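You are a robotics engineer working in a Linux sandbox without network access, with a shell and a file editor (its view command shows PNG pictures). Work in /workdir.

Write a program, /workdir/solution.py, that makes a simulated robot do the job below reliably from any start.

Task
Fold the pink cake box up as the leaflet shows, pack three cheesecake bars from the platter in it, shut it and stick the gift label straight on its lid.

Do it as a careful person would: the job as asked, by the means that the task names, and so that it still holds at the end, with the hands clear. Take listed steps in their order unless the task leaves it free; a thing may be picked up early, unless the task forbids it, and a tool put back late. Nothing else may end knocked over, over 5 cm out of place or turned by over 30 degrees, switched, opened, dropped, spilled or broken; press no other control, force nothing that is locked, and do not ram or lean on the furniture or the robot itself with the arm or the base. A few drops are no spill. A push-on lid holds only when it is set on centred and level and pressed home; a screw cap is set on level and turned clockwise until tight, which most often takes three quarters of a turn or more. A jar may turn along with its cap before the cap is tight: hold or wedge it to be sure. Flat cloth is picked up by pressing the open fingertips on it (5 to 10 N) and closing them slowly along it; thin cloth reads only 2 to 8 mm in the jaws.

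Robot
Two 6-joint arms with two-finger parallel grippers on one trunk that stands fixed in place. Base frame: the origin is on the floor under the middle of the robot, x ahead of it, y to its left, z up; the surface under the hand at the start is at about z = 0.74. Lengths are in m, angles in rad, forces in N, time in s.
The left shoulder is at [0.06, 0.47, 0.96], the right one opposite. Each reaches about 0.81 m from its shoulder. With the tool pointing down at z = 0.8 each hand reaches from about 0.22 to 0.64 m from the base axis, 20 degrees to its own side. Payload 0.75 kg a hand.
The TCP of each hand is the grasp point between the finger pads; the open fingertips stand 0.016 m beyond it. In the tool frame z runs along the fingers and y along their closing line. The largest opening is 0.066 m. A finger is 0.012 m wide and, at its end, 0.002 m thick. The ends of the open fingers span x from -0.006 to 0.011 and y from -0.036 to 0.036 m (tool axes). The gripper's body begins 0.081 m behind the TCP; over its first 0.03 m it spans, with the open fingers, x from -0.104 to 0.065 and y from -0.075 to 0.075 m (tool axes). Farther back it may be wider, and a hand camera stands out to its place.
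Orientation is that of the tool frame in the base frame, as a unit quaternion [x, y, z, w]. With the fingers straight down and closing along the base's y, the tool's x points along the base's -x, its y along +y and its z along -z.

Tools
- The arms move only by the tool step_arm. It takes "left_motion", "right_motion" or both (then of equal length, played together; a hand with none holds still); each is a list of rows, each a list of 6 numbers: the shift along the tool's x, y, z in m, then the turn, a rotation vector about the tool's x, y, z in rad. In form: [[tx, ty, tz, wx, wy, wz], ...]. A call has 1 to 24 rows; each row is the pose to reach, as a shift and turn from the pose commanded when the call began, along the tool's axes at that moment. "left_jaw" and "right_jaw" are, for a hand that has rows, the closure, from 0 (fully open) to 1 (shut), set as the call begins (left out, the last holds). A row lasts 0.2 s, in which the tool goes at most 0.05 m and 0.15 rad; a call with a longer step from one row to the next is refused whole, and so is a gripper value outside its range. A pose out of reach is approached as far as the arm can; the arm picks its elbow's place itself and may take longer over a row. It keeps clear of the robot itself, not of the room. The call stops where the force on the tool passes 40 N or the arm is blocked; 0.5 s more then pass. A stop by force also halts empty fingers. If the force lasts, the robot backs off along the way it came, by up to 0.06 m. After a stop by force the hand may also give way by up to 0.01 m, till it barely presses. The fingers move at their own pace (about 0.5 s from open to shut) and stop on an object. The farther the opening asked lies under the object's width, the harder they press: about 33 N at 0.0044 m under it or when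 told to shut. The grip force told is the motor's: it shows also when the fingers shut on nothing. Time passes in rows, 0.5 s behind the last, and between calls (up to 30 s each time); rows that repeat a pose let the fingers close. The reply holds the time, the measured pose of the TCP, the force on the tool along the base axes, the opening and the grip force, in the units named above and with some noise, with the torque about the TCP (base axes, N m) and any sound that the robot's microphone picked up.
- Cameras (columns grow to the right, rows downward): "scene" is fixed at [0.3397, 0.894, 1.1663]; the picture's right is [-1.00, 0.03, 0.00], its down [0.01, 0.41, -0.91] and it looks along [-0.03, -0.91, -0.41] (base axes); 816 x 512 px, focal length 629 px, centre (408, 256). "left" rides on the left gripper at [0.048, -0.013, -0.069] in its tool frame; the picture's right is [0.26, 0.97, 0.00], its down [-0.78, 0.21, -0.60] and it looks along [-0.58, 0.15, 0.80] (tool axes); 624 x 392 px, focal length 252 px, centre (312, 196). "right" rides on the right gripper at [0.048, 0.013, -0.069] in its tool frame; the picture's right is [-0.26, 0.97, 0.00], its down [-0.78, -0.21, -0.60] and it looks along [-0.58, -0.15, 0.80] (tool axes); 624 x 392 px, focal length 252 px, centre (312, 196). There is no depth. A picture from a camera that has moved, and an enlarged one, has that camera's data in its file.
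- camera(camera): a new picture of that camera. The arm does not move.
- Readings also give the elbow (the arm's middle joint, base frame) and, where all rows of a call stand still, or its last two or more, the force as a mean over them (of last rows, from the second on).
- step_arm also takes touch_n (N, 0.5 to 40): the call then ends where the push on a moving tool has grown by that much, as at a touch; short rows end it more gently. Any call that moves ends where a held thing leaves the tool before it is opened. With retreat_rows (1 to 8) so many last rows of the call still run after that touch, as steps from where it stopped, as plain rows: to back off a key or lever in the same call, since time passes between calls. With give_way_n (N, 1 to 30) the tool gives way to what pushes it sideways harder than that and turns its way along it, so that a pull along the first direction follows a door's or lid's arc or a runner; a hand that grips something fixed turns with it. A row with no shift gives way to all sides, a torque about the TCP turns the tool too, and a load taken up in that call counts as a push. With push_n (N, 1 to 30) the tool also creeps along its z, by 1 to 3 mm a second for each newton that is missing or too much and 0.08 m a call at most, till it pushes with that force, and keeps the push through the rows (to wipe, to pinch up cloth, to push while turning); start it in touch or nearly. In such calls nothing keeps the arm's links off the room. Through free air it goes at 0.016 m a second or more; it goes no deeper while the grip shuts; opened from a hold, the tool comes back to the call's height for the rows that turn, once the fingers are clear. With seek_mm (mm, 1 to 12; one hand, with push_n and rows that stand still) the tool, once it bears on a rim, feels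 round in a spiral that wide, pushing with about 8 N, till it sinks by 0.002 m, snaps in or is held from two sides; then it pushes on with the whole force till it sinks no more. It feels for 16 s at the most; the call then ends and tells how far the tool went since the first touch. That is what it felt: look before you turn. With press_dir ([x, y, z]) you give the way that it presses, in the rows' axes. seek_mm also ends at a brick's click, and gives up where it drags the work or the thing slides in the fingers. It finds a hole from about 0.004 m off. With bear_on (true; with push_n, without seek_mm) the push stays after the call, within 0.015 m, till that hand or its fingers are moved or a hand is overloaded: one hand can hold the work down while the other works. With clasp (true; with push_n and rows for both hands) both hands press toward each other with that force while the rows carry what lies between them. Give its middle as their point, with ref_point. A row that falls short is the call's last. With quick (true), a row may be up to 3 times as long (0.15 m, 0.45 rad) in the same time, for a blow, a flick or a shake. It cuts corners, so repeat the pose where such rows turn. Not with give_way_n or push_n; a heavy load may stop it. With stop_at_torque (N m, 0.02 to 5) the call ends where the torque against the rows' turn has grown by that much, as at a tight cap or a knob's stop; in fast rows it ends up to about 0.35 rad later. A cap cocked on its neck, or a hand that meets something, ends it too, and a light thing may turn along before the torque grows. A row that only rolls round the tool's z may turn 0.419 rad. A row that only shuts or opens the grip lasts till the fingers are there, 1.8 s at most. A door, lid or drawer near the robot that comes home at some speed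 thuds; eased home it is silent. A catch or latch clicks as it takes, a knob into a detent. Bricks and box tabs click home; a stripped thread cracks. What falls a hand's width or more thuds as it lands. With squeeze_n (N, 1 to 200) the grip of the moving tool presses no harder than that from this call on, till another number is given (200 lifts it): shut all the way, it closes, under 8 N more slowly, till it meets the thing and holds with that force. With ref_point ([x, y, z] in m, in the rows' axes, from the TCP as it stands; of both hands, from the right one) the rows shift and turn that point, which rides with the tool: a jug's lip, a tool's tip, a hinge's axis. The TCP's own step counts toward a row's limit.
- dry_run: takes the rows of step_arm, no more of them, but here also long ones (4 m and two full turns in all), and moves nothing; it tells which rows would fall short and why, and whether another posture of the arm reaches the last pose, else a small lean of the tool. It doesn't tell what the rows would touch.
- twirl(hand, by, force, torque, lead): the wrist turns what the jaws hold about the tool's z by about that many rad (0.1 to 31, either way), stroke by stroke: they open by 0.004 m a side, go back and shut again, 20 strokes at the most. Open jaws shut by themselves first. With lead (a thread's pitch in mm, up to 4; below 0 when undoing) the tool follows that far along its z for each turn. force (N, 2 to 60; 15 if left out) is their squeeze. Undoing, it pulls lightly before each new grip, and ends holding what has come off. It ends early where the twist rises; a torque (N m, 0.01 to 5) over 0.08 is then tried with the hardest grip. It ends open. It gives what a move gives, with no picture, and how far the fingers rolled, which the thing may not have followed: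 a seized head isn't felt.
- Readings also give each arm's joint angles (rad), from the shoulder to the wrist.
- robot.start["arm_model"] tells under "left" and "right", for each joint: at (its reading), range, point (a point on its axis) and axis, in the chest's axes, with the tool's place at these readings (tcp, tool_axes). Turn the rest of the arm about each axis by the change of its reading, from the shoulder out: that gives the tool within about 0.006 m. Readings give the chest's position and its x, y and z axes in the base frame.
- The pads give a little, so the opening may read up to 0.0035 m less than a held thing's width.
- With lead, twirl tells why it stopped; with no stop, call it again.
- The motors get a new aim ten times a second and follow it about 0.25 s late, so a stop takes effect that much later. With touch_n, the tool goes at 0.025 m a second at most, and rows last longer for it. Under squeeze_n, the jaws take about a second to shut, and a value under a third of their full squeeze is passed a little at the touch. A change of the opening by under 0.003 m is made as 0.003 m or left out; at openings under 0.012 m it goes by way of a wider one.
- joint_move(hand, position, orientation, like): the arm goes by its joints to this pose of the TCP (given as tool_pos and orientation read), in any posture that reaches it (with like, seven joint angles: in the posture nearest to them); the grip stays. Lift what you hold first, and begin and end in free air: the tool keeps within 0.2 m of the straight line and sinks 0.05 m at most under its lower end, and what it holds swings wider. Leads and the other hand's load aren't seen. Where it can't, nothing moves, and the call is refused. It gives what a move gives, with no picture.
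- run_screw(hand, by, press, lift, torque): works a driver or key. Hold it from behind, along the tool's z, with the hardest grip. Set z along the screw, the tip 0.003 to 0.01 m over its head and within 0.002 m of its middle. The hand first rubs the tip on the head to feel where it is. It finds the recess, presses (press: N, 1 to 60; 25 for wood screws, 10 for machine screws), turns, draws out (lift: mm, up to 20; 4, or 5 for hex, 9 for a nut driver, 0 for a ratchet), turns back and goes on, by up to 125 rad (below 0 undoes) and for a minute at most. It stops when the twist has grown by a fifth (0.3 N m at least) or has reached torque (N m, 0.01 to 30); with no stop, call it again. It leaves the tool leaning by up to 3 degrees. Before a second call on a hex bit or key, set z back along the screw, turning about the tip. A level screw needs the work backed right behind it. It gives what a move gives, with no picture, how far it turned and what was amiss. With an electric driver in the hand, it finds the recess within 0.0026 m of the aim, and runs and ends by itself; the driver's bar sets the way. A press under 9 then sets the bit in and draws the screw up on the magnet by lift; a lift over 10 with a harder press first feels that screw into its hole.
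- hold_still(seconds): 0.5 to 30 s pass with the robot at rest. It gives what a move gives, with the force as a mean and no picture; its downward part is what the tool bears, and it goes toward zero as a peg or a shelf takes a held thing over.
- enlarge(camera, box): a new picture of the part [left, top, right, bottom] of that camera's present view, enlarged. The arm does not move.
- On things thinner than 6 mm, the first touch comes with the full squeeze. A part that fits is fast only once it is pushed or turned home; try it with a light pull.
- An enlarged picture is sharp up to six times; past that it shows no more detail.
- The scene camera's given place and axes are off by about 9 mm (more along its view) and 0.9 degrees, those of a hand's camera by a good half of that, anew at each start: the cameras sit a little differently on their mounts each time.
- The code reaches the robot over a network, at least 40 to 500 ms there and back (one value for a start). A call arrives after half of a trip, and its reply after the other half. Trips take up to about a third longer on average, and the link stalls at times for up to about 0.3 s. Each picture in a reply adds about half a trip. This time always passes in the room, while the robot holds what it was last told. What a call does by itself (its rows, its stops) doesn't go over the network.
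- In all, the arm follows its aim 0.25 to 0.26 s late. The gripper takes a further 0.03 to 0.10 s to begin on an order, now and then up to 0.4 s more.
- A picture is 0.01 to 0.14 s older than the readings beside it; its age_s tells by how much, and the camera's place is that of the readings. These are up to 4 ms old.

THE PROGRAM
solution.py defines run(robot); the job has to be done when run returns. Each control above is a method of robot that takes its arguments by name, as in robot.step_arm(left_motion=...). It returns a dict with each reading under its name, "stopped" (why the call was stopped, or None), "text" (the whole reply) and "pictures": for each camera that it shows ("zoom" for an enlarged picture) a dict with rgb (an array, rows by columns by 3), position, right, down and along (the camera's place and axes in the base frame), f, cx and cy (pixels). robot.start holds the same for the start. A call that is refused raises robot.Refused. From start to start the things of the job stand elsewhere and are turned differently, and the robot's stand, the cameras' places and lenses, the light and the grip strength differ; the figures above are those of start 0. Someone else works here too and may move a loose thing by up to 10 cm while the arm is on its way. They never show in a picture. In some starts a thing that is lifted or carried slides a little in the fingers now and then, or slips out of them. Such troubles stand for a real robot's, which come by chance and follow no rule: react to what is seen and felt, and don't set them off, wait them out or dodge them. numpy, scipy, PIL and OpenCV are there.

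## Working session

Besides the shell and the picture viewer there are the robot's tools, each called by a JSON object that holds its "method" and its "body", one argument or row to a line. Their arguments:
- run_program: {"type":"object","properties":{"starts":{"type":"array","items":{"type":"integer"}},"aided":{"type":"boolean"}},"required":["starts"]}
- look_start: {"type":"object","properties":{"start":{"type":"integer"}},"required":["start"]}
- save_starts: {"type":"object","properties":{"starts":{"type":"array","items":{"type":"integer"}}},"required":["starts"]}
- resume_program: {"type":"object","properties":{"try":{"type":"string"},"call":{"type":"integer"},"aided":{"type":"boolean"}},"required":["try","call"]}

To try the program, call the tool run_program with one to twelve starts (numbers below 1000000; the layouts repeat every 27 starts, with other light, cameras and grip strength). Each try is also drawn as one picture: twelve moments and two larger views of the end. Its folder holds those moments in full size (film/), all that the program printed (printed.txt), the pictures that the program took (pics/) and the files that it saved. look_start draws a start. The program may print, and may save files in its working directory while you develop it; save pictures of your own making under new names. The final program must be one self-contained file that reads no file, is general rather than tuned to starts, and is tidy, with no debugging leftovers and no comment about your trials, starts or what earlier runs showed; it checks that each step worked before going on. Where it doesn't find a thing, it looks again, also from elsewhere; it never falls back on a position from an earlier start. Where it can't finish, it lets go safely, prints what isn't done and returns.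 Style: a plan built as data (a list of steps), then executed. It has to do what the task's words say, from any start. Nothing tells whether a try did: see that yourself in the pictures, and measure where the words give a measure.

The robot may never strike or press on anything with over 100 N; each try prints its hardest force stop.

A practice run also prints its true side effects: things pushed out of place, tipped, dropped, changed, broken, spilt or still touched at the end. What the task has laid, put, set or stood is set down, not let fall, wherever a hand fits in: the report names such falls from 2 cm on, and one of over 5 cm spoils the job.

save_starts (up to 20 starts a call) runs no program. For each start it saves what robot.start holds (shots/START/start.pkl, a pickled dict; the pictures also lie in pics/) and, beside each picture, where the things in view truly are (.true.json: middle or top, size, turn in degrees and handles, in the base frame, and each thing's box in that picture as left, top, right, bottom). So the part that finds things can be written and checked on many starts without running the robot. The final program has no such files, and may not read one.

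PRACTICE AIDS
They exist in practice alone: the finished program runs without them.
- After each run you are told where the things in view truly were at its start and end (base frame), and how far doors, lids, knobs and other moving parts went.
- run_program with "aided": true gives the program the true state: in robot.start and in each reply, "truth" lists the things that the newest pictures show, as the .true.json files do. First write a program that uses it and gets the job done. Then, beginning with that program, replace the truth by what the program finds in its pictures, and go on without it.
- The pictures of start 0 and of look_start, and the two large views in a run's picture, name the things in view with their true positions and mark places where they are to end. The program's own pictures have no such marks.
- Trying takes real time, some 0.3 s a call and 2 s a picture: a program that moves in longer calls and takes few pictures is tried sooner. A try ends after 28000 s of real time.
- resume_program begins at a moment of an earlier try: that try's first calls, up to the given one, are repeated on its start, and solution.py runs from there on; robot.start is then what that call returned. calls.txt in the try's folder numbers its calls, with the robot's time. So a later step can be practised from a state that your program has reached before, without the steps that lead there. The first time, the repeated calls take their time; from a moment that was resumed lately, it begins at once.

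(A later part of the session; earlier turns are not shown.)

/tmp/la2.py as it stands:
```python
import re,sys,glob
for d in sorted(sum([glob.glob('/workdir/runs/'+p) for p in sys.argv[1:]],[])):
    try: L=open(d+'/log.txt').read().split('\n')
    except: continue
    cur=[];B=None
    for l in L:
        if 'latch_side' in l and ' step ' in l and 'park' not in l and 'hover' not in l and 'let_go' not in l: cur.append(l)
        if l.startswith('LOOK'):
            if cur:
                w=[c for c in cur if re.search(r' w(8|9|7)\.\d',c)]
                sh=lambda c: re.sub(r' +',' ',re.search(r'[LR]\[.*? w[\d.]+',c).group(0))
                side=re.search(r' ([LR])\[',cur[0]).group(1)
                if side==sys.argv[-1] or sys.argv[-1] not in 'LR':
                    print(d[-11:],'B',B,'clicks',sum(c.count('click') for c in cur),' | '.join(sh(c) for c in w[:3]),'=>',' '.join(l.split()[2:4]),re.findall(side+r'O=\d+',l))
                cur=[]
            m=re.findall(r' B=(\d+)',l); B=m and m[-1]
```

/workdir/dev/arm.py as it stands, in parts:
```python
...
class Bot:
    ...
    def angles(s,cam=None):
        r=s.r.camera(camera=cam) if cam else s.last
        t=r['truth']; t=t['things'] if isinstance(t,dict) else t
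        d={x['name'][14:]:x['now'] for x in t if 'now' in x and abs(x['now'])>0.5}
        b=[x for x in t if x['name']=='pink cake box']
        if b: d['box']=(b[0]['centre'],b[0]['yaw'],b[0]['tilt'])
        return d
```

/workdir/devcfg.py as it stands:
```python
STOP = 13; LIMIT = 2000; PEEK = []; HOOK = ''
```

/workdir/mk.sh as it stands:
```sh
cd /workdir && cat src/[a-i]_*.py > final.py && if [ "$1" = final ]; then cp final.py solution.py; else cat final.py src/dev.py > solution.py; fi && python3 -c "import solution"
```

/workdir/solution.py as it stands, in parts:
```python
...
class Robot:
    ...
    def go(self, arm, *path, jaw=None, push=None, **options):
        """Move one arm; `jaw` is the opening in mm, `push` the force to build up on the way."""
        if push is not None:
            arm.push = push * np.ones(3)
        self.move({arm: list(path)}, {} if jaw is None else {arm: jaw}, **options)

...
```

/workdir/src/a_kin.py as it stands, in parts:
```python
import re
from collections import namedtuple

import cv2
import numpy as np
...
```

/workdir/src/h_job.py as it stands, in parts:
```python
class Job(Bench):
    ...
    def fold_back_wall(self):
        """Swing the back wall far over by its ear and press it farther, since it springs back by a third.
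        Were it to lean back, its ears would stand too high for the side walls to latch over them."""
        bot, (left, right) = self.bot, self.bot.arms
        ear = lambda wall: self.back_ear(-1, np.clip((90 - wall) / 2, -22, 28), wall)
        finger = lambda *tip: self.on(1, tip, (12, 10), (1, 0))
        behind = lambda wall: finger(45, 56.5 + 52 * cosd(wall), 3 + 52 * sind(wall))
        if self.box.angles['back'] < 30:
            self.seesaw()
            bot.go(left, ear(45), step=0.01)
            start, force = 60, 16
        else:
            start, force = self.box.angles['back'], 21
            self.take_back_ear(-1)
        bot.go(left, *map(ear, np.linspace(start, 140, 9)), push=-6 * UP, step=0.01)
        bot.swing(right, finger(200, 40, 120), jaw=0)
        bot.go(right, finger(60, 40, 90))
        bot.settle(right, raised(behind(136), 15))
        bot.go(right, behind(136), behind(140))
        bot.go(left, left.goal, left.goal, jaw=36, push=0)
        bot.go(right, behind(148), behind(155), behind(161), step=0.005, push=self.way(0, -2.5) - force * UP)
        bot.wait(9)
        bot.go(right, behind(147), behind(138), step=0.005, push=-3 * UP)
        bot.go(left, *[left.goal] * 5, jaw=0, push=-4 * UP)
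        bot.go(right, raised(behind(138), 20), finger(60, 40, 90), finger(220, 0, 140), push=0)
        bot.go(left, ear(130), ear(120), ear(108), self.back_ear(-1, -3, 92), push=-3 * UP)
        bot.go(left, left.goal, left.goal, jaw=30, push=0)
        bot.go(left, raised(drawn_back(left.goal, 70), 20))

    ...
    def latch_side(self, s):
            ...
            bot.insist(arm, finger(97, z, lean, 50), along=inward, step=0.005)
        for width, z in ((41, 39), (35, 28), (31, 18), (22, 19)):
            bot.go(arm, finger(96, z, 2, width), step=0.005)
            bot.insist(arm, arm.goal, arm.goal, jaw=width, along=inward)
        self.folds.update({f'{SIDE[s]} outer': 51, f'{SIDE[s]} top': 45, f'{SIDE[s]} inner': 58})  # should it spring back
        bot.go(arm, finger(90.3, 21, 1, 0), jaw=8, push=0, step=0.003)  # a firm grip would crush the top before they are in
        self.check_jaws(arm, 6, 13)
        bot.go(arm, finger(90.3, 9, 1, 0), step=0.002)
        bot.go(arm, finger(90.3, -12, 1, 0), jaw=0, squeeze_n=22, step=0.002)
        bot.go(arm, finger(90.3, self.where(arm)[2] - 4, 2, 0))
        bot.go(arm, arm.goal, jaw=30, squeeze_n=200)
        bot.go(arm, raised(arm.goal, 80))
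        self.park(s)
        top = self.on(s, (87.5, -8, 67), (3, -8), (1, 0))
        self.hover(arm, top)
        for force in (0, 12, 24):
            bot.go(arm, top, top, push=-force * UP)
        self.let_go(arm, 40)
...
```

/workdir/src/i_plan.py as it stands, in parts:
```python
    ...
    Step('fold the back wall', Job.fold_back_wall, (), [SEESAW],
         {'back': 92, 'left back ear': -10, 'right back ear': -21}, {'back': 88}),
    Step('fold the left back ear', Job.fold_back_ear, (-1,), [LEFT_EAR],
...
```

```bash
cd /workdir; for s in 15 17 18 20 21 22 23 24 25 26; do echo "== $s $(grep -A400 'next 5:' runs/103_start$s/log.txt | grep LOOK | sed 's/.*||//' | grep -o ' B=[0-9]*' | tr -d '\n')  ears: $(grep 'next 6:' runs/103_start$s/log.txt | grep -o '[LR]BE=[-0-9]*' | tr '\n' ' ') tries $(grep -c 'hold fold_back_wall' runs/103_start$s/log.txt) $(grep 'hold fold_back_wall' runs/103_start$s/log.txt | grep -o 'R\[.*' | tr '\n' ' ' | cut -c1-100) | F: $(grep -A400 'next 9:' runs/103_start$s/log.txt | grep '^LOOK\|^==' | sed 's/.*||//' | grep -o ' F=[0-9]*' | uniq| tr -d '\n')"; done; for s in 22 23 21 26; do echo == $s; sed -n '/next 12:/,$p' runs/103_start$s/log.txt | grep 'latch_side\|LOOK\|PRINT\|withdraw' | grep -v 'park\|hover\|hold:' | tail -22 | cut -c1-200 | head -18; done
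```

```text
== 15  B=92 B=90 B=90 B=87 B=90 B=90 B=89 B=89 B=89 B=87  ears: LBE=-16 RBE=-29  tries 1 R[42.6 14.2 25.1] F[-1  4 21] w0.0  | F:  F=90 F=89
== 17  B=91 B=88 B=87 B=88 B=86 B=90 B=90 B=90 B=90  ears: LBE=-13 RBE=-24  tries 1 R[43.9 12.5 25.5] F[ 0  4 21] w0.0  | F:  F=86 F=87 F=86 F=88
== 18  B=93 B=91 B=88 B=87 B=90 B=89 B=89 B=89 B=89 B=89  ears: LBE=-14 RBE=-36  tries 1 R[41.4 14.6 21.8] F[-5  6 15] w0.0  | F:  F=89 F=88 F=89 F=90 F=89 F=88
== 20  B=91 B=90 B=89 B=90 B=90 B=90 B=90 B=85  ears: LBE=-13 RBE=-27  tries 1 R[42.1  8.1 21.2] F[-3  5 15] w0.0  | F:  F=89 F=88
== 21  B=92 B=91 B=89 B=88 B=90 B=90 B=90 B=90 B=88  ears: LBE=-18 RBE=-35  tries 1 R[41.9 10.8 22.9] F[-3  3 17] w0.0  | F:  F=89 F=90 F=87 F=88
== 22  B=92 B=90 B=90 B=88 B=90 B=90 B=90 B=90 B=89 B=88  ears: LBE=-18 RBE=-33  tries 1 R[43.9  9.5 21.7] F[-1  4 19] w0.0  | F:  F=88 F=89 F=87 F=88
== 23  B=92 B=90 B=88 B=90 B=90 B=89 B=89 B=89 B=88 B=86  ears: LBE=-13 RBE=-31  tries 1 R[44.8  9.6 21.6] F[-1  4 19] w0.0  | F:  F=89 F=90 F=89
== 24  B=93 B=90 B=88 B=87 B=87 B=90 B=90 B=89 B=89 B=89  ears: LBE=-18 RBE=-34  tries 1 R[43.4 12.2 20.9] F[-5  6 15] w0.0 stops so far: 1, the hardest at 40 N  | F:  F=89 F=88
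== 25  B=91 B=88 B=88 B=88 B=87 B=89 B=89 B=89 B=88  ears: LBE=-16 RBE=-28  tries 1 R[45.3 11.2 21.9] F[-2  5 19] w0.0  | F:  F=90
== 26  B=92 B=89 B=86 B=90 B=87 B=87 B=87 B=87 B=86  ears: LBE=-14 RBE=-28  tries 1 R[42.9 11.1 21. ] F[-3  4 16] w0.0  | F:  F=86 F=88
== 22
  602 step latch_side:1389<carry_out:1697 L[-83.  -23.5  18.3] F[ 4  1 -2] w29.4
  603 step latch_side:1390<carry_out:1697 L[-83.7 -23.8  18.7] F[ 2  2 -3] w21.8
  604 step latch_side:1390<carry_out:1697 L[-83.9 -23.7  18.8] F[ 3  1 -2] w21.8
  605 step latch_side:1390<carry_out:1697 L[-84.  -23.7  18.7] F[ 3  1 -1] w21.6
  606 step latch_side:1390<carry_out:1697 L[-84.1 -23.7  18.7] F[ 4  1 -1] w21.8
  607 step latch_side:1392<carry_out:1697 L[-90.1 -23.5  19.5] F[ 7  1 -1] w8.6
  608 step latch_side:1394<carry_out:1697 L[-89.9 -23.6  18.9] F[-5 -4 18] w8.6
  609 step latch_side:1395<carry_out:1697 L[-89.7 -23.1  16. ] F[0 2 1] w8.6 heard: click, click stops so far: 1, the hardest at 40 N stopped in row 10 (left hand): the force on the tool passed its li
  610 join latch_side:1395<carry_out:1697 stops so far: 1, the hardest at 40 N
  611 join latch_side:1395<carry_out:1697 stops so far: 1, the hardest at 40 N
  612 step latch_side:1395<carry_out:1697 R[ 51.1 -22.9   2.7] F[ 0  0 25] w0.0 stops so far: 1, the hardest at 40 N
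PRINT latch the left wall: a move fell short: stopped in row 10 (left hand): the force on the tool passed its limit at 40 N (the readings are from after the stop); the commanded pose is now the measur
  613 join withdraw:990<carry_out:1701 stops so far: 1, the hardest at 40 N
  614 step withdraw:994<carry_out:1701 L[-94.  -24.   13.2] F[1 1 0] w66.0 stops so far: 1, the hardest at 40 N
  615 step withdraw:995<carry_out:1701 L[-96.3 -16.8  81.8] F[ 0  0 -1] w66.0 stops so far: 1, the hardest at 40 N
  616 step withdraw:996<carry_out:1701 L[-95.5 -16.6 130.2] F[ 0 -1 -1] w66.0 stops so far: 1, the hardest at 40 N
  617 join withdraw:990<carry_out:1701 stops so far: 1, the hardest at 40 N
  618 step withdraw:994<carry_out:1701 R[ 51.5 -23.3   3.3] F[ 2 -1  3] w0.0 stops so far: 1, the hardest at 40 N
== 23
  671 step latch_side:1390<carry_out:1697 L[-81.8 -22.2  15.5] F[0 0 0] w31.0 stops so far: 1, the hardest at 40 N
  672 step latch_side:1390<carry_out:1697 L[-82.  -22.3  15.5] F[-2 -1  0] w31.0 stops so far: 1, the hardest at 40 N
  673 step latch_side:1390<carry_out:1697 L[-82.1 -22.8  15.5] F[-2 -1  1] w31.0 stops so far: 1, the hardest at 40 N
  674 step latch_side:1389<carry_out:1697 L[-83.4 -24.1  16.3] F[ 3  3 -1] w31.0 stops so far: 1, the hardest at 40 N
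  675 step latch_side:1390<carry_out:1697 L[-83.6 -24.9  16.8] F[ 2  1 -1] w22.1 stops so far: 1, the hardest at 40 N
  676 step latch_side:1390<carry_out:1697 L[-83.6 -24.9  17. ] F[ 2  2 -1] w22.1 stops so far: 1, the hardest at 40 N
  677 step latch_side:1390<carry_out:1697 L[-84.8 -25.6  17. ] F[ 1  0 -1] w22.1 stops so far: 1, the hardest at 40 N
  678 step latch_side:1392<carry_out:1697 L[-87.3 -25.5  17.1] F[ 8  3 -1] w9.4 stops so far: 1, the hardest at 40 N
  679 step latch_side:1394<carry_out:1697 L[-86.9 -24.9  12.8] F[ 0 -2  7] w9.6 stops so far: 1, the hardest at 40 N
  680 step latch_side:1395<carry_out:1697 L[-86.5 -24.1  10.3] F[-14 -11  30] w8.9 heard: click, click stops so far: 1, the hardest at 40 N
  681 step latch_side:1396<carry_out:1697 L[-86.8 -23.9  10.3] F[ 1 -2  6] w8.6 stops so far: 1, the hardest at 40 N
  682 step latch_side:1397<carry_out:1697 L[-86.6 -24.2  10.5] F[0 0 0] w29.5 stops so far: 1, the hardest at 40 N
  683 step latch_side:1398<carry_out:1697 L[-91.3 -22.1  80.6] F[ 0  0 -2] w29.5 stops so far: 1, the hardest at 40 N
  698 step latch_side:1403<carry_out:1697 L[-87.6  -5.8  68.9] F[-1 -1  0] w0.0 stops so far: 1, the hardest at 40 N
  699 step latch_side:1403<carry_out:1697 L[-87.3  -5.9  66.4] F[ 1  1 12] w0.0 stops so far: 1, the hardest at 40 N
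  700 step latch_side:1403<carry_out:1697 L[-87.3  -6.1  65.7] F[ 4  3 21] w0.0 stops so far: 1, the hardest at 40 N
  701 step let_go:1098<latch_side:1404 L[-87.5  -5.9  66.1] F[1 0 6] w0.0 stops so far: 1, the hardest at 40 N
  702 step let_go:1099<latch_side:1404 L[-86.1  -5.9 104.8] F[ 0  0 -1] w0.0 stops so far: 1, the hardest at 40 N
== 21
  565 step latch_side:1390<carry_out:1697 L[-75.5 -21.6  40.1] F[-2 -2  2] w39.6
  566 step latch_side:1389<carry_out:1697 L[-77.7 -22.9  28.9] F[0 0 2] w42.3
  567 step latch_side:1390<carry_out:1697 L[-78.6 -22.6  28.4] F[-1  0  3] w33.4
  568 step latch_side:1389<carry_out:1697 L[-80.5 -23.1  18.8] F[0 0 2] w36.3
  569 step latch_side:1390<carry_out:1697 L[-80.5 -23.   17.6] F[2 1 3] w31.4
  570 step latch_side:1389<carry_out:1697 L[-84.4 -23.8  17. ] F[ 4  1 -2] w31.6
  571 step latch_side:1390<carry_out:1697 L[-84.3 -23.8  17.7] F[ 5  2 -2] w21.8
  572 step latch_side:1392<carry_out:1697 L[-89.7 -24.   18.6] F[ 4  1 -8] w8.6
  573 step latch_side:1394<carry_out:1697 L[-89.8 -23.7  18.2] F[-5 -5 18] w8.6
  574 step latch_side:1395<carry_out:1697 L[-89.6 -21.3   6.9] F[-13  -8  30] w9.0 heard: click, click
  575 step latch_side:1396<carry_out:1697 L[-89.6 -21.5   6.5] F[1 1 4] w8.6
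  576 step latch_side:1397<carry_out:1697 L[-90.  -22.1   4.6] F[ 2  1 -1] w29.6
  577 step latch_side:1398<carry_out:1697 L[-89.5 -22.6  80.6] F[ 0  0 -1] w29.6
  592 step latch_side:1403<carry_out:1697 L[-87.6  -8.2  70.2] F[1 0 0] w0.0
  593 step latch_side:1403<carry_out:1697 L[-88.9  -9.   67.1] F[ 1  1 13] w0.0
  594 step latch_side:1403<carry_out:1697 L[-89.3  -9.1  65.9] F[ 2  2 20] w0.0
  595 step let_go:1098<latch_side:1404 L[-89.   -9.4  66.1] F[1 1 4] w0.0
  596 step let_go:1099<latch_side:1404 L[-87.4  -9.6 109.3] F[ 0 -1 -1] w0.0
== 26
  555 step latch_side:1390<carry_out:1697 L[-74.4 -21.6  42.5] F[ 0 -1  2] w41.3
  556 step latch_side:1389<carry_out:1697 L[-78.3 -22.5  31.8] F[2 0 1] w41.1
  557 step latch_side:1390<carry_out:1697 L[-78.7 -22.7  30.8] F[2 1 2] w35.4
  558 step latch_side:1389<carry_out:1697 L[-79.6 -22.5  20.7] F[ 1 -1  1] w35.4
  559 step latch_side:1390<carry_out:1697 L[-80.7 -22.7  19.4] F[1 0 1] w31.5
  560 step latch_side:1389<carry_out:1697 L[-84.9 -23.4  19.8] F[ 5  1 -2] w31.6
  561 step latch_side:1390<carry_out:1697 L[-85.5 -23.3  19.9] F[ 5  1 -3] w21.9
  562 step latch_side:1392<carry_out:1697 L[-88.8 -23.8  21.3] F[ 8  1 -1] w9.2
  563 step latch_side:1394<carry_out:1697 L[-88.7 -23.1  15.5] F[ 1 -3  8] w9.4
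  564 step latch_side:1395<carry_out:1697 L[-88.2 -21.9  10.4] F[-12  -8  29] w8.7 heard: click, click
  565 step latch_side:1396<carry_out:1697 L[-88.7 -22.    9.7] F[3 1 2] w8.7
  566 step latch_side:1397<carry_out:1697 L[-92.  -21.9   8.2] F[ 2  0 -1] w29.6
  567 step latch_side:1398<carry_out:1697 L[-93.3 -20.   83.4] F[ 0  0 -2] w29.6
  580 step latch_side:1403<carry_out:1697 L[-86.5  -8.3  67.4] F[-1  0  1] w0.0
  581 step latch_side:1403<carry_out:1697 L[-85.9  -8.3  66.6] F[ 2  1 15] w0.0
  582 step latch_side:1403<carry_out:1697 L[-86.3  -8.3  66.2] F[ 2  1 26] w0.0
  583 step let_go:1098<latch_side:1404 L[-86.2  -8.4  66.3] F[2 1 4] w0.0
  584 step let_go:1099<latch_side:1404 L[-87.8  -9.3 106.1] F[ 0  0 -1] w0.0
```

```bash
cd /workdir && sed -n '/next 7:/,/next 8:/p' runs/103_start24/log.txt | grep 'take_back\|LOOK\|PRINT\|turn_ear\|STATION\|pinch' | cut -c1-200; sed -n '/next 2:/,/next 3:/p' runs/103_start24/log.txt | grep 'rock:\|LOOK\|PRINT' | cut -c1-160; for s in 15 17 18 20 21 22 23 24 25 26; do echo $s $(grep 'rock:1185\|rock:1186' runs/103_start$s/log.txt | grep -o 'F\[.*\]' | awk '{print $NF}' | tr -d ']' | tr '\n' ' '); done; grep -n 'push=-press' solution.py
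```

```text
STATION [  0.346   0.031 -93.596] -> [  0.348   0.    -90.   ]
LOOK 453 4483/0.96 cpu 1.2 err [1.1 3.2 0.7] RBE+11 || F=35 B=87 LBE=84 LI=22 RBE=-34 RI=22 | 0.348 -0.004 -90 tilt 0
  463 step take_back_ear:1276<fold_back_ear:1295 R[247.2 -52.9 232.6] F[0 0 0] w65.9 stops so far: 1, the hardest at 40 N
  464 join take_back_ear:1276<fold_back_ear:1295 stops so far: 1, the hardest at 40 N
  465 join take_back_ear:1276<fold_back_ear:1295 stops so far: 1, the hardest at 40 N
  466 join take_back_ear:1276<fold_back_ear:1295 stops so far: 1, the hardest at 40 N
  467 join take_back_ear:1276<fold_back_ear:1295 stops so far: 1, the hardest at 40 N
  468 join take_back_ear:1276<fold_back_ear:1295 stops so far: 1, the hardest at 40 N
  469 step take_back_ear:1276<fold_back_ear:1295 R[172.8  25.3 165.7] F[ 1 -2  1] w65.9 stops so far: 1, the hardest at 40 N
  470 step take_back_ear:1277<fold_back_ear:1295 R[154.3  41.3  76.3] F[ 2 -1  1] w65.9 stops so far: 1, the hardest at 40 N
  471 step take_back_ear:1277<fold_back_ear:1295 R[151.5  41.1  76.8] F[0 0 0] w65.9 stops so far: 1, the hardest at 40 N
  472 step take_back_ear:1277<fold_back_ear:1295 R[152.2  38.8  75.3] F[-1  0  0] w65.9 stops so far: 1, the hardest at 40 N
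  473 step take_back_ear:1278<fold_back_ear:1295 R[115.4  37.6  35.5] F[-1  1 -2] w65.9 stops so far: 1, the hardest at 40 N
  474 step take_back_ear:1279<fold_back_ear:1295 R[106.6  44.2  35.1] F[ 1 -2  1] w24.5 stops so far: 1, the hardest at 40 N
  475 step pinch:1150<take_back_ear:1280 R[106.3  45.   35.1] F[ 1 -2  1] w0.0 stops so far: 1, the hardest at 40 N
PRINT fold the right back ear: the right hand has no proper hold: its jaws read 0.0 mm
LOOK 495 4416/0.97 4427/1.00 cpu 5.1 err [1.6 3.1 0.8]  || F=35 B=87 LBE=84 LI=22 RBE=-34 RI=22 | 0.347 -0.003 -90 tilt 0
  506 step take_back_ear:1276<fold_back_ear:1295 R[255.2 -55.5 228.8] F[ 0  0 -1] w65.9 stops so far: 1, the hardest at 40 N
  507 join take_back_ear:1276<fold_back_ear:1295 stops so far: 1, the hardest at 40 N
  508 join take_back_ear:1276<fold_back_ear:1295 stops so far: 1, the hardest at 40 N
  509 join take_back_ear:1276<fold_back_ear:1295 stops so far: 1, the hardest at 40 N
  510 join take_back_ear:1276<fold_back_ear:1295 stops so far: 1, the hardest at 40 N
  511 join take_back_ear:1276<fold_back_ear:1295 stops so far: 1, the hardest at 40 N
  512 step take_back_ear:1276<fold_back_ear:1295 R[185.2  22.9 158.6] F[ 2 -1  0] w65.9 stops so far: 1, the hardest at 40 N
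  513 step take_back_ear:1277<fold_back_ear:1295 R[166.2  37.5  70.8] F[ 1 -2  1] w65.9 stops so far: 1, the hardest at 40 N
  514 step take_back_ear:1277<fold_back_ear:1295 R[160.6  40.1  73.4] F[ 2 -1  1] w65.9 stops so far: 1, the hardest at 40 N
  515 step take_back_ear:1278<fold_back_ear:1295 R[115.9  47.   36.6] F[1 3 0] w65.9 stops so far: 1, the hardest at 40 N
  516 step take_back_ear:1279<fold_back_ear:1295 R[103.   48.2  36.4] F[ 2 -1  1] w23.8 stops so far: 1, the hardest at 40 N
  517 step pinch:1150<take_back_ear:1280 R[100.8  47.3  36.5] F[ 4 -2  4] w2.2 stops so far: 1, the hardest at 40 N
  518 step turn_ear:1285<fold_back_ear:1295 R[73.8 42.2 35.4] F[1 0 2] w2.2 stops so far: 1, the hardest at 40 N
  519 hold turn_ear:1286<fold_back_ear:1295 L[-146.1  -25.1    2.7] F[ 2  2 27] w0.0 stops so far: 1, the hardest at 40 N
  520 step turn_ear:1288<fold_back_ear:1295 R[86.5 35.2 35.6] F[-1 -1  0] w2.2 stops so far: 1, the hardest at 40 N
  521 step turn_ear:1289<fold_back_ear:1295 R[89.8 37.8 35. ] F[-2  2 -1] w24.1 stops so far: 1, the hardest at 40 N
LOOK 536 4429/1.00 4430/1.00 cpu 3.7 err [1.6 2.8 0.4]  || F=35 B=90 LBE=84 LI=22 RBE=82 RI=22 | 0.345 -0.002 -90 tilt 0
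  176 step rock:1180<rock_front:1203 L[-61.1 -82.5  63.9] F[-1 -3  0] w65.9
  180 step rock:1182<rock_front:1203 L[-60.9 -82.5  11.8] F[1 1 1] w65.9
  181 step rock:1182<rock_front:1203 L[-60.9 -84.3   8.4] F[-1 -1  1] w65.9
  182 step rock:1182<rock_front:1203 L[-60.6 -86.9   7.2] F[-2 -2  1] w65.9
  183 step rock:1183<rock_front:1203 L[-58.3 -84.    2.8] F[-3 -2  5] w65.9
  184 step rock:1184<rock_front:1203 L[-57.9 -83.8   2.4] F[-1 -2 25] w65.9
  185 step rock:1185<rock_front:1203 L[-58.1 -82.7   2.5] F[0 0 3] w60.8 stops so far: 1, the hardest at 40 N stopped in row 1 (left hand): the force on the too
  186 join rock:1185<rock_front:1203 stops so far: 1, the hardest at 40 N
  187 join rock:1185<rock_front:1203 stops so far: 1, the hardest at 40 N
  188 step rock:1185<rock_front:1203 R[314.7 -14.2 235.2] F[0 1 0] w65.9 stops so far: 1, the hardest at 40 N
PRINT raise the front wall more: a move fell short: stopped in row 1 (left hand): the force on the tool passed its limit at 40 N (the readings are from after th
LOOK 198 4672/1.00 4672/1.00 cpu 2.7 err [0.9 2.6 0.3]  || F=26 | 0.368 0.051 -101 tilt 0
  199 step rock:1180<rock_front:1203 L[-53.9 -82.6  66.4] F[-2 -2  0] w65.5 stops so far: 1, the hardest at 40 N
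  203 step rock:1182<rock_front:1203 L[-52.1 -81.1  13.3] F[1 0 1] w65.5 stops so far: 1, the hardest at 40 N
  204 step rock:1182<rock_front:1203 L[-56.  -84.4   8.8] F[0 1 1] w65.5 stops so far: 1, the hardest at 40 N
  205 step rock:1182<rock_front:1203 L[-57.  -85.4   8.1] F[1 0 0] w65.5 stops so far: 1, the hardest at 40 N
  206 step rock:1183<rock_front:1203 L[-57.4 -82.5   4.2] F[1 0 1] w65.5 stops so far: 1, the hardest at 40 N
  207 step rock:1184<rock_front:1203 L[-58.  -83.1   2.3] F[ 2 -1 25] w65.5 stops so far: 1, the hardest at 40 N
  208 step rock:1185<rock_front:1203 L[-59.4 -77.9   2.5] F[ 3  5 20] w43.2 stops so far: 1, the hardest at 40 N
  209 step rock:1194<rock_front:1203 L[-59.8 -75.1   8.4] F[ 2  0 16] w39.6 stops so far: 1, the hardest at 40 N
  210 step rock:1194<rock_front:1203 L[-59.7 -72.4  13. ] F[-1 -3 17] w38.2 stops so far: 1, the hardest at 40 N
  211 hold rock:1196<rock_front:1203 L[-59.6 -72.3  13.2] F[-1 -3 16] w38.2 stops so far: 1, the hardest at 40 N
  212 step rock:1197<rock_front:1203 L[-59.6 -74.7   8.8] F[ 3  1 12] w39.6 stops so far: 1, the hardest at 40 N
  213 step rock:1198<rock_front:1203 L[-58.3 -77.2  12. ] F[-1 -4 10] w64.4 stops so far: 1, the hardest at 40 N
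  214 step rock:1199<rock_front:1203 L[-62.3 -82.6  67.4] F[ 1  3 -2] w65.9 stops so far: 1, the hardest at 40 N
LOOK 219 4369/0.99 4369/0.99 cpu 2.7 err [1.  3.2 0.7]  || F=44 | 0.372 0.049 -102 tilt 0
15 17 22 23 26
17 22 20 25 26
18 30 20 23 24
20 23 19 23 23
21 19 22 21 23
22 25 27 21 28
23 21 22 22 23
24 21 3 0 20 24 21
25 21 21 22 23
26 22 22 22 20
1184:        bot.go(arm, arm.goal, arm.goal, push=-press * UP)
```

```bash
cd /workdir && sed -n '/next 11:/,$p' runs/103_start23/log.txt | grep 'latch_side\|LOOK\|PRINT' | grep -v 'park\|hover\|hold:' | cut -c1-200 | awk '/LOOK|PRINT|:139[0-9]/' | head -24 | tail -20; python3 /tmp/la2.py '103*' L | cut -c1-220;  python3 /tmp/la2.py '102*' R | cut -c1-220
```

```text
  591 step latch_side:1390<carry_out:1697 L[-74.3 -21.8  40.7] F[-1  0  2] w41.3
  592 step latch_side:1390<carry_out:1697 L[-74.8 -21.9  40.6] F[-1  0  2] w41.0
  594 step latch_side:1390<carry_out:1697 L[-80.  -22.2  27.9] F[0 1 2] w35.3
  595 step latch_side:1390<carry_out:1697 L[-80.  -22.2  27.9] F[1 0 2] w35.3
  596 step latch_side:1390<carry_out:1697 L[-80.1 -22.2  27.8] F[-2 -1  1] w35.3
  597 step latch_side:1390<carry_out:1697 L[-80.1 -22.4  27.5] F[-1 -1  2] w35.3
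  599 step latch_side:1390<carry_out:1697 L[-79.1 -21.9  19.6] F[0 0 2] w31.2
  600 step latch_side:1390<carry_out:1697 L[-79.2 -22.   19.5] F[ 2 -1  2] w31.2
  601 step latch_side:1390<carry_out:1697 L[-79.4 -21.9  19. ] F[ 1 -1  3] w31.2
  602 step latch_side:1390<carry_out:1697 L[-80.5 -22.   18.2] F[ 1 -1  1] w31.4
  604 step latch_side:1390<carry_out:1697 L[-84.3 -22.8  16.8] F[ 3  2 -2] w23.0
  605 step latch_side:1392<carry_out:1697 L[-88.7 -23.5  18.4] F[ 7  2 -6] w8.9
  606 step latch_side:1394<carry_out:1697 L[-88.4 -23.8  18. ] F[-3 -3 16] w8.4
  607 step latch_side:1395<carry_out:1697 L[-88.5 -23.3  17.1] F[-1  0  1] w8.4 stops so far: 1, the hardest at 40 N stopped in row 11 (left hand): the force on the tool passed its limit at 40 N (the 
  608 join latch_side:1395<carry_out:1697 stops so far: 1, the hardest at 40 N
  609 join latch_side:1395<carry_out:1697 stops so far: 1, the hardest at 40 N
  610 step latch_side:1395<carry_out:1697 R[ 51.1 -25.2   2.6] F[ 2 -1 24] w0.0 stops so far: 1, the hardest at 40 N
PRINT latch the left wall: a move fell short: stopped in row 11 (left hand): the force on the tool passed its limit at 40 N (the readings are from after the stop); the commanded pose is now the measur
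LOOK 633 3866/0.91 3873/0.90 cpu 2.6 err [-6.5  3.   0.7] LT-33 LI-42 || F=89 B=86 LFE=90 LBE=90 LO=90 LT=79 LI=101 RFE=85 RBE=80 RI=22 | 0.370 -0.032 -89 tilt 0
  666 step latch_side:1390<carry_out:1697 L[-75.7 -22.2  37.7] F[-1  1  0] w41.0 stops so far: 1, the hardest at 40 N
103_start15 B 87 clicks 2 L[-90. -26.3 20.4] F[7 2 0] w9.1 | L[-89.7 -26.1 14.3] F[ 2 -1 7] w9.5 | L[-89.4 -24.5 7. ] F[-9 -7 27] w8.8 => 3537/0.86 3535/0.85 ['LO=90']
103_start17 B 87 clicks 2 L[-89.1 -21.5 26.4] F[6 2 0] w9.9 | L[-89.5 -20.5 20.3] F[ 0 -1 9] w9.6 | L[-89.4 -17.8 8.1] F[-9 -4 23] w8.8 => 3173/0.87 3175/0.86 ['LO=90']
103_start18 B 87 clicks 2 L[-91.4 -24.2 17.4] F[8 3 0] w8.6 | L[-91.3 -23.9 17.5] F[-5 -4 18] w8.6 | L[-91.1 -21.2 3.5] F[-11 -7 27] w8.6 => 3222/0.95 3237/0.95 ['LO=90']
103_start20 B 85 clicks 2 L[-89.7 -26.5 17. ] F[9 2 0] w8.6 | L[-89.7 -26.4 16.5] F[-1 -4 17] w8.6 | L[-89.3 -23.4 3.2] F[-7 -6 27] w8.9 => 3551/0.94 3533/0.94 ['LO=90']
103_start21 B 88 clicks 2 L[-89.7 -24. 18.6] F[ 4 1 -8] w8.6 | L[-89.8 -23.7 18.2] F[-5 -5 18] w8.6 | L[-89.6 -21.3 6.9] F[-13 -8 30] w9.0 => 3735/0.86 3738/0.86 ['LO=90']
103_start22 B 88 clicks 2 L[-90.1 -23.5 19.5] F[ 7 1 -1] w8.6 | L[-89.9 -23.6 18.9] F[-5 -4 18] w8.6 | L[-89.7 -23.1 16. ] F[0 2 1] w8.6 => 3154/0.94 3154/0.94 ['LO=90']
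103_start23 B 86 clicks 0 L[-88.7 -23.5 18.4] F[ 7 2 -6] w8.9 | L[-88.4 -23.8 18. ] F[-3 -3 16] w8.4 | L[-88.5 -23.3 17.1] F[-1 0 1] w8.4 => 3866/0.91 3873/0.90 ['LO=90']
103_start23 B 86 clicks 2 L[-87.3 -25.5 17.1] F[ 8 3 -1] w9.4 | L[-86.9 -24.9 12.8] F[ 0 -2 7] w9.6 | L[-86.5 -24.1 10.3] F[-14 -11 30] w8.9 => 3748/0.90 3766/0.89 ['LO=90']
103_start24 B 88 clicks 2 L[-91.5 -26.7 18.6] F[6 2 0] w8.6 | L[-91.5 -26.2 14. ] F[ 1 -1 10] w9.0 | L[-91. -24.4 4. ] F[-8 -6 26] w8.6 => 3144/0.91 3147/0.91 ['LO=90']
103_start25 B 86 clicks 2 L[-88.8 -26.7 19.1] F[7 2 0] w8.6 | L[-88.5 -26.6 18. ] F[-5 -4 16] w8.6 | L[-88.5 -24.3 4.8] F[-9 -6 25] w9.0 => 3454/0.89 3447/0.89 ['LO=90']
103_start26 B 86 clicks 2 L[-88.8 -23.8 21.3] F[ 8 1 -1] w9.2 | L[-88.7 -23.1 15.5] F[ 1 -3 8] w9.4 | L[-88.2 -21.9 10.4] F[-12 -8 29] w8.7 => 3569/0.94 3571/0.94 ['LO=90']
102_start14 B 88 clicks 2 R[ 87.2 -24.4 25.1] F[-7 3 0] w8.8 | R[ 87.1 -24.4 24.9] F[ 3 -3 14] w8.4 | R[ 87.1 -21.8 11.8] F[ 9 -5 24] w8.8 => 2880/0.88 2884/0.88 ['RO=89']
102_start15 B 88 clicks 2 R[ 88.3 -24.5 19.4] F[-5 1 -4] w8.8 | R[ 88.1 -24. 16.8] F[ 4 -3 17] w9.2 | R[ 88.1 -21. 4.9] F[ 9 -7 28] w9.1 => 2478/0.97 2474/0.98 ['RO=89']
102_start16 B 88 clicks 2 R[ 89.1 -23.8 17. ] F[-5 2 -4] w8.5 | R[ 88.9 -23.7 16.6] F[ 5 -3 15] w8.7 | R[ 88.6 -21.4 5.7] F[11 -6 26] w9.0 => 2706/0.89 2708/0.88 ['RO=89']
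102_start17 B 88 clicks 2 R[ 89.5 -25.7 20.7] F[-5 1 -1] w8.8 | R[ 89.6 -25.4 20.6] F[ 5 -4 21] w8.3 | R[ 89.5 -22. 5.6] F[ 7 -6 25] w8.8 => 2411/0.86 2417/0.85 ['RO=88']
102_start19 B 88 clicks 2 R[ 87.9 -27.3 19. ] F[-8 0 -1] w8.5 | R[ 87.8 -27.3 16.6] F[ 0 -3 17] w9.0 | R[ 87.7 -24.4 2.7] F[ 7 -7 27] w8.5 => 2428/0.83 2420/0.82 ['RO=89']
102_start20 B 88 clicks 2 R[ 88.7 -24.7 19.4] F[-8 0 -1] w8.6 | R[ 88.5 -24.7 18.5] F[ 1 -4 16] w8.9 | R[ 88.6 -21.9 5.3] F[ 8 -6 25] w8.9 => 2500/0.96 2510/0.95 ['RO=90']
102_start21 B 89 clicks 2 R[ 88.7 -29.4 17. ] F[-6 1 -7] w8.7 | R[ 88.4 -29.1 15.1] F[ 4 -3 19] w9.0 | R[ 88.5 -26.8 4. ] F[10 -6 28] w9.0 => 2624/0.90 2642/0.91 ['RO=92']
102_start22 B 89 clicks 2 R[ 89. -24.3 19.9] F[-8 2 -1] w8.8 | R[ 88.9 -24.3 19.5] F[ 3 -4 18] w8.3 | R[ 88.7 -21.3 7.5] F[10 -8 28] w8.8 => 2087/0.87 2091/0.87 ['RO=91']
102_start23 B 83 clicks 2 R[ 89.5 -21.9 22.9] F[-4 0 -6] w8.6 | R[ 89.3 -21.5 21. ] F[ 5 -6 19] w9.1 | R[ 89.2 -18.7 12.4] F[ 13 -10 33] w8.9 => 2996/0.77 3003/0.76 ['RO=88']
102_start24 B 89 clicks 2 R[ 87.5 -23.5 18.5] F[-7 2 -3] w9.4 | R[ 87.4 -23.4 11.8] F[-2 -2 5] w9.4 | R[ 87.2 -22. 5. ] F[ 9 -6 26] w8.6 => 2343/0.86 2353/0.87 ['RO=89']
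```

```bash
cd /workdir && head -30 src/a_kin.py && python3 - <<'E'
import sys
sys.path.insert(0,'dev'); from sub import sub
sub('src/h_job.py',
("""        bot.go(arm, finger(90.3, -12, 1, 0), jaw=0, squeeze_n=22, step=0.002)
""","""        with suppress(Trouble):  # jaws that do not slide down it end at the force limit; the push on its top follows anyway
            bot.go(arm, finger(90.3, -12, 1, 0), jaw=0, squeeze_n=22, step=0.002)
"""),
("self.box.angles['back'], 21","self.box.angles['back'], 19"))
sub('src/i_plan.py',("{'back': 92, 'left back ear': -10, 'right back ear': -21}, {'back': 88}","{'back': 92, 'left back ear': -14, 'right back ear': -30}, {'back': 86}"))
sub('src/a_kin.py',("from collections import namedtuple\n","from collections import namedtuple\nfrom contextlib import suppress\n"))
E
sh mk.sh final; rm -f log.txt; awk 'length>130' solution.py | wc -l; grep -n 'open(\|truth\|pickle\|devcfg' solution.py; python3 -m pyflakes solution.py 2>&1 | head
```

```text
import re
from collections import namedtuple

import cv2
import numpy as np
from scipy.ndimage import gaussian_filter1d, maximum_filter, minimum_filter
from scipy.spatial.transform import Rotation

MM = 0.001
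UP = np.array([0.0, 0.0, 1.0])
inv = np.linalg.inv
norm = np.linalg.norm


def unit(v):
    return np.asarray(v, float) / norm(v)


def turn(vector):
    """Rotation matrix of a rotation vector."""
    return cv2.Rodrigues(np.asarray(vector, float))[0]


def turn_of(R):
    """Rotation vector of a rotation matrix."""
    return Rotation.from_matrix(R).as_rotvec()


def pose(p=(0, 0, 0), R=np.eye(3)):
    T = np.eye(4)
8
python3.13: No module named pyflakes
```

```bash
cd /workdir && awk 'length>130 {print FILENAME": "FNR": "$0}' src/[a-i]_*.py; sed -n 30,133p src/a_kin.py; sed -n 60,130p src/c_model.py
```

```text
src/d_sight.py: 61:         self.evidence = cv2.resize(self.pink.astype(np.float32) - self.clear, None, fx=0.25, fy=0.25, interpolation=cv2.INTER_AREA)
src/g_bench.py: 6: LOOKOUTS = [((y, 430, 360), (0, 0), (-1, 0)) for y in (450, 540, 630, 360)] + [((450, x, 360), (0, -10), (-0.5, 1)) for x in (260, 400)]
src/g_bench.py: 8:           ((240, 330, 160), (40, 0), (-1, 0)), ((220, 460, 180), (12, 10), (-1, -0.7)), ((140, 500, 190), (8, 12), (-0.2, -1)), PARK]
src/h_job.py: 155:         bot.go(left, *[arc(angle, 52, -12) for angle in (130, 110, 90, 70)], arc(65, 60, -10), arc(75, 110, -10), step=0.015, push=0)
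src/h_job.py: 166:             return swivel @ self.on(s, (90 + 34 * cosd(angle), -57.5 + 34 * sind(angle), 42), (0, 0), (-cosd(angle), -sind(angle)))
src/h_job.py: 262:         grip = lambda bar, z: bar @ pose([0, -8 * MM, TABLE + z * MM - bar[2, 3]], axes((0, sind(10), -cosd(10)), (0, 1, 0))) @ pose(-TIP)
src/h_job.py: 288:             bot.go(left, *[grip(flat(*blend(bar, beside, t)[:3, 3], yaw_of(bar) + t * sweep), 55) for t in np.linspace(0, 1, 7)[1:]])
src/h_job.py: 390:             return straddle(finger(*(apply(frame, [0, 264 * MM, 0]) - TABLE * UP)[1:] / MM, -max(steep, lid - 35)), backward, width)
def pose(p=(0, 0, 0), R=np.eye(3)):
    T = np.eye(4)
    T[:3, :3], T[:3, 3] = R, p
    return T


def apply(T, points):
    return np.asarray(points, float) @ T[:3, :3].T + T[:3, 3]


def about(point, axis, degrees):
    """The motion that turns about a line."""
    R = turn(np.asarray(axis, float) * np.radians(degrees))
    return pose(np.asarray(point, float) - R @ point, R)


def blend(A, B, t):
    R = A[:3, :3] @ turn(t * turn_of(A[:3, :3].T @ B[:3, :3]))
    return pose(A[:3, 3] + t * (B[:3, 3] - A[:3, 3]), R)


def axes(z, x):
    """Right-handed axes with this z and an x as near as can be to the given one."""
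    z = unit(z)
    x = unit(np.asarray(x, float) - z * np.dot(x, z))
    return np.column_stack([x, np.cross(z, x), z])


def cosd(a):
    return np.cos(np.radians(a))


def sind(a):
    return np.sin(np.radians(a))


def wrap(degrees, period=360):
    return (degrees + period / 2) % period - period / 2


JOINTS = [0, 1, 3, 4, 5, 6]


class Chain:
    """Kinematics of one arm."""

    def __init__(self, model, chest):
        self.at = np.array(model['at'])[JOINTS]
        self.range = np.array(model['range'])[JOINTS]
        self.points = apply(chest, np.array(model['point'])[JOINTS])
        self.axes = np.array([unit(chest[:3, :3] @ model['axis'][j]) for j in JOINTS])
        R = Rotation.from_matrix(np.array(model['tool_axes']).T).as_matrix()
        self.tool = chest @ pose(model['tcp'], R)

    def forward(self, q):
        """Tool pose and Jacobian."""
        T, points, lines = np.eye(4), [], []
        for p, a, angle in zip(self.points, self.axes, q - self.at):
            points.append(apply(T, p))
            lines.append(T[:3, :3] @ a)
            R = turn(a * angle)
            T = T @ pose(p - R @ p, R)
        T = T @ self.tool
        lines = np.array(lines)
        return T, np.vstack([np.cross(lines, T[:3, 3] - points).T, lines.T])

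    def fk(self, q):
        return self.forward(q)[0]

    def ik(self, goal, q, free=False):
        """Joint angles near q for a pose, and by how much they miss it."""
        for _ in range(40):
            T, J = self.forward(q)
            miss = np.r_[goal[:3, 3] - T[:3, 3], turn_of(goal[:3, :3] @ T[:3, :3].T)]
            if np.abs(miss).max() < 1e-5:
                break
            step = np.linalg.solve(J.T @ J + 1e-5 * np.eye(6), J.T @ miss)
            q = q + step * min(1, 0.4 / np.abs(step).max())
            q = q if free else np.clip(q, *self.range.T)
        return q, norm(miss[:3]) + 0.1 * norm(miss[3:])

    def place(self, point, q):
        """The same wrist angles, with the first three joints set to bring the tool to a point."""
        for _ in range(12):
            T, J = self.forward(q)
            A = J[:3, :3]
            q = q + np.r_[np.linalg.solve(A.T @ A + 1e-3 * np.eye(3), A.T @ (point - T[:3, 3])), 0, 0, 0]
        return np.clip(q, *self.range.T)

    def stages(self, start, q_start, end, q_end):
        """Joint angles that take the tool along a line while the wrist goes evenly from one posture to another."""
        count = int(np.ceil(max(norm(end - start) / 0.08, np.abs(q_end - q_start)[3:].max() / 0.5) - 1e-6))
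        return [self.place(start + t * (end - start), q_start + t * (q_end - q_start)) for t in np.linspace(0, 1, count + 1)[1:]]

    def posture(self, goal, flipped=False):
        """Joint angles for a pose with the elbow up and the wrist bent down, or else turned over."""
        out = goal[:3, 3] - 0.2 * goal[:3, 2] - self.points[1]
        q = np.array([np.arctan2(out[1], out[0]) * self.axes[0, 2], 0.4, 1.2, 0, 1.4, 0])
        T, J = self.forward(q)
        level = turn(np.cross(goal[:3, 2], T[:3, 2])) @ goal[:3, 0]
        q[5] = np.arctan2(level @ T[:3, 1], level @ T[:3, 0]) * (J[3:, 5] @ T[:3, 2])
        q = self.ik(goal, q, free=True)[0]
        if flipped and np.sin(q[4]) > 0:
            q[3:] = q[3] + np.pi, -q[4], q[5] + np.pi


def cut_edges():
    """Which of the outlines' points lie on a cut edge and not on a crease."""
    points, ways = (np.vstack(part) for part in zip(*OUTLINES.values()))
    x, y, _ = np.round([points / MM + 300 + s * np.cross(ways, UP) for s in (-2, 2)]).astype(int).T
    parents = np.array([-1] + [list(PANELS).index(PANELS[name][0]) for name in CREASES] + [-2])
    a, b = np.sort(CHART[y, x]).T
    return (a < 0) | (a != b) & (parents[b] != a)


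CHART = chart()
CUT = cut_edges()
CARRIES = np.array([[carries(crease, name) for crease in CREASES] for name in PANELS])


class Box:
    """Where the box stands and how far each crease is folded, in degrees."""

    def __init__(self, x, y, yaw, angles={}):
        self.place = np.array([x, y, yaw], float)
        self.angles = {name: angles.get(name, 0.0) for name in CREASES}
        self.frame = pose([x, y, TABLE], turn(UP * np.radians(yaw)))

    def changed(self, step):
        """The box with a step added to its place and angles."""
        turns = np.r_[step[3:], np.zeros(len(CREASES))]
        return Box(*self.place + step[:3], {name: self.angles[name] + t for name, t in zip(CREASES, turns)})

    def folded(self, angles):
        return Box(*self.place, {**self.angles, **angles})

    def frames(self):
        """What takes each panel from the flat blank to its place."""
        frames = {None: self.frame}
        for name, (parent, point, way, _) in PANELS.items():
            frames[name] = frames[parent] @ about(np.array([*point, CARD / 2]) * MM, (way[1], -way[0], 0),
                                                  self.angles.get(name, 0))
        return frames

    def edges(self):
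        """Points on the edges of all panels, with the directions of the edges and the panels' normals."""
        frames = self.frames()
        parts = [(apply(frames[name], points), ways @ frames[name][:3, :3].T, np.tile(frames[name][:3, 2], (len(ways), 1)))
                 for name, (points, ways) in OUTLINES.items()]
        return [np.vstack(part) for part in zip(*parts)]

    def hidden(self, points, eye):
        """Which of the points lie behind a panel, as seen from an eye."""
        frames, behind = self.frames(), np.zeros(len(points), bool)
        for number, name in enumerate(PANELS):
            a, b = (apply(inv(frames[name]), p) / MM - (0, 0, CARD / 2) for p in (eye, points))
            through = (a[2] * b[:, 2] < 0) & (np.abs(b[:, 2]) > CARD)
            x, y, _ = np.clip(a + (b[through] - a) * a[2] / (a[2] - b[through, 2:]) + 300, 0, 599).astype(int).T
            behind[through] |= CHART[y, x] == number
        return behind

    def twists(self):
        """How the box moves with a metre in x and y, a degree of yaw and a degree of each crease."""
        frames = self.frames()
        lines = [twist(self.frame[:3, 3], UP)]
        for name in CREASES:
            _, point, way, _ = PANELS[name]
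            T = frames[name]
            lines.append(twist(apply(T, np.array([*point, CARD / 2]) * MM), T[:3, :3] @ (way[1], -way[0], 0)))
        return np.vstack([np.eye(6)[3:5], lines])


def twist(point, axis):
    """A turn of one degree about a line, as rotation vector and velocity at the origin."""
    return np.radians(np.r_[axis, np.cross(point, axis)])
```

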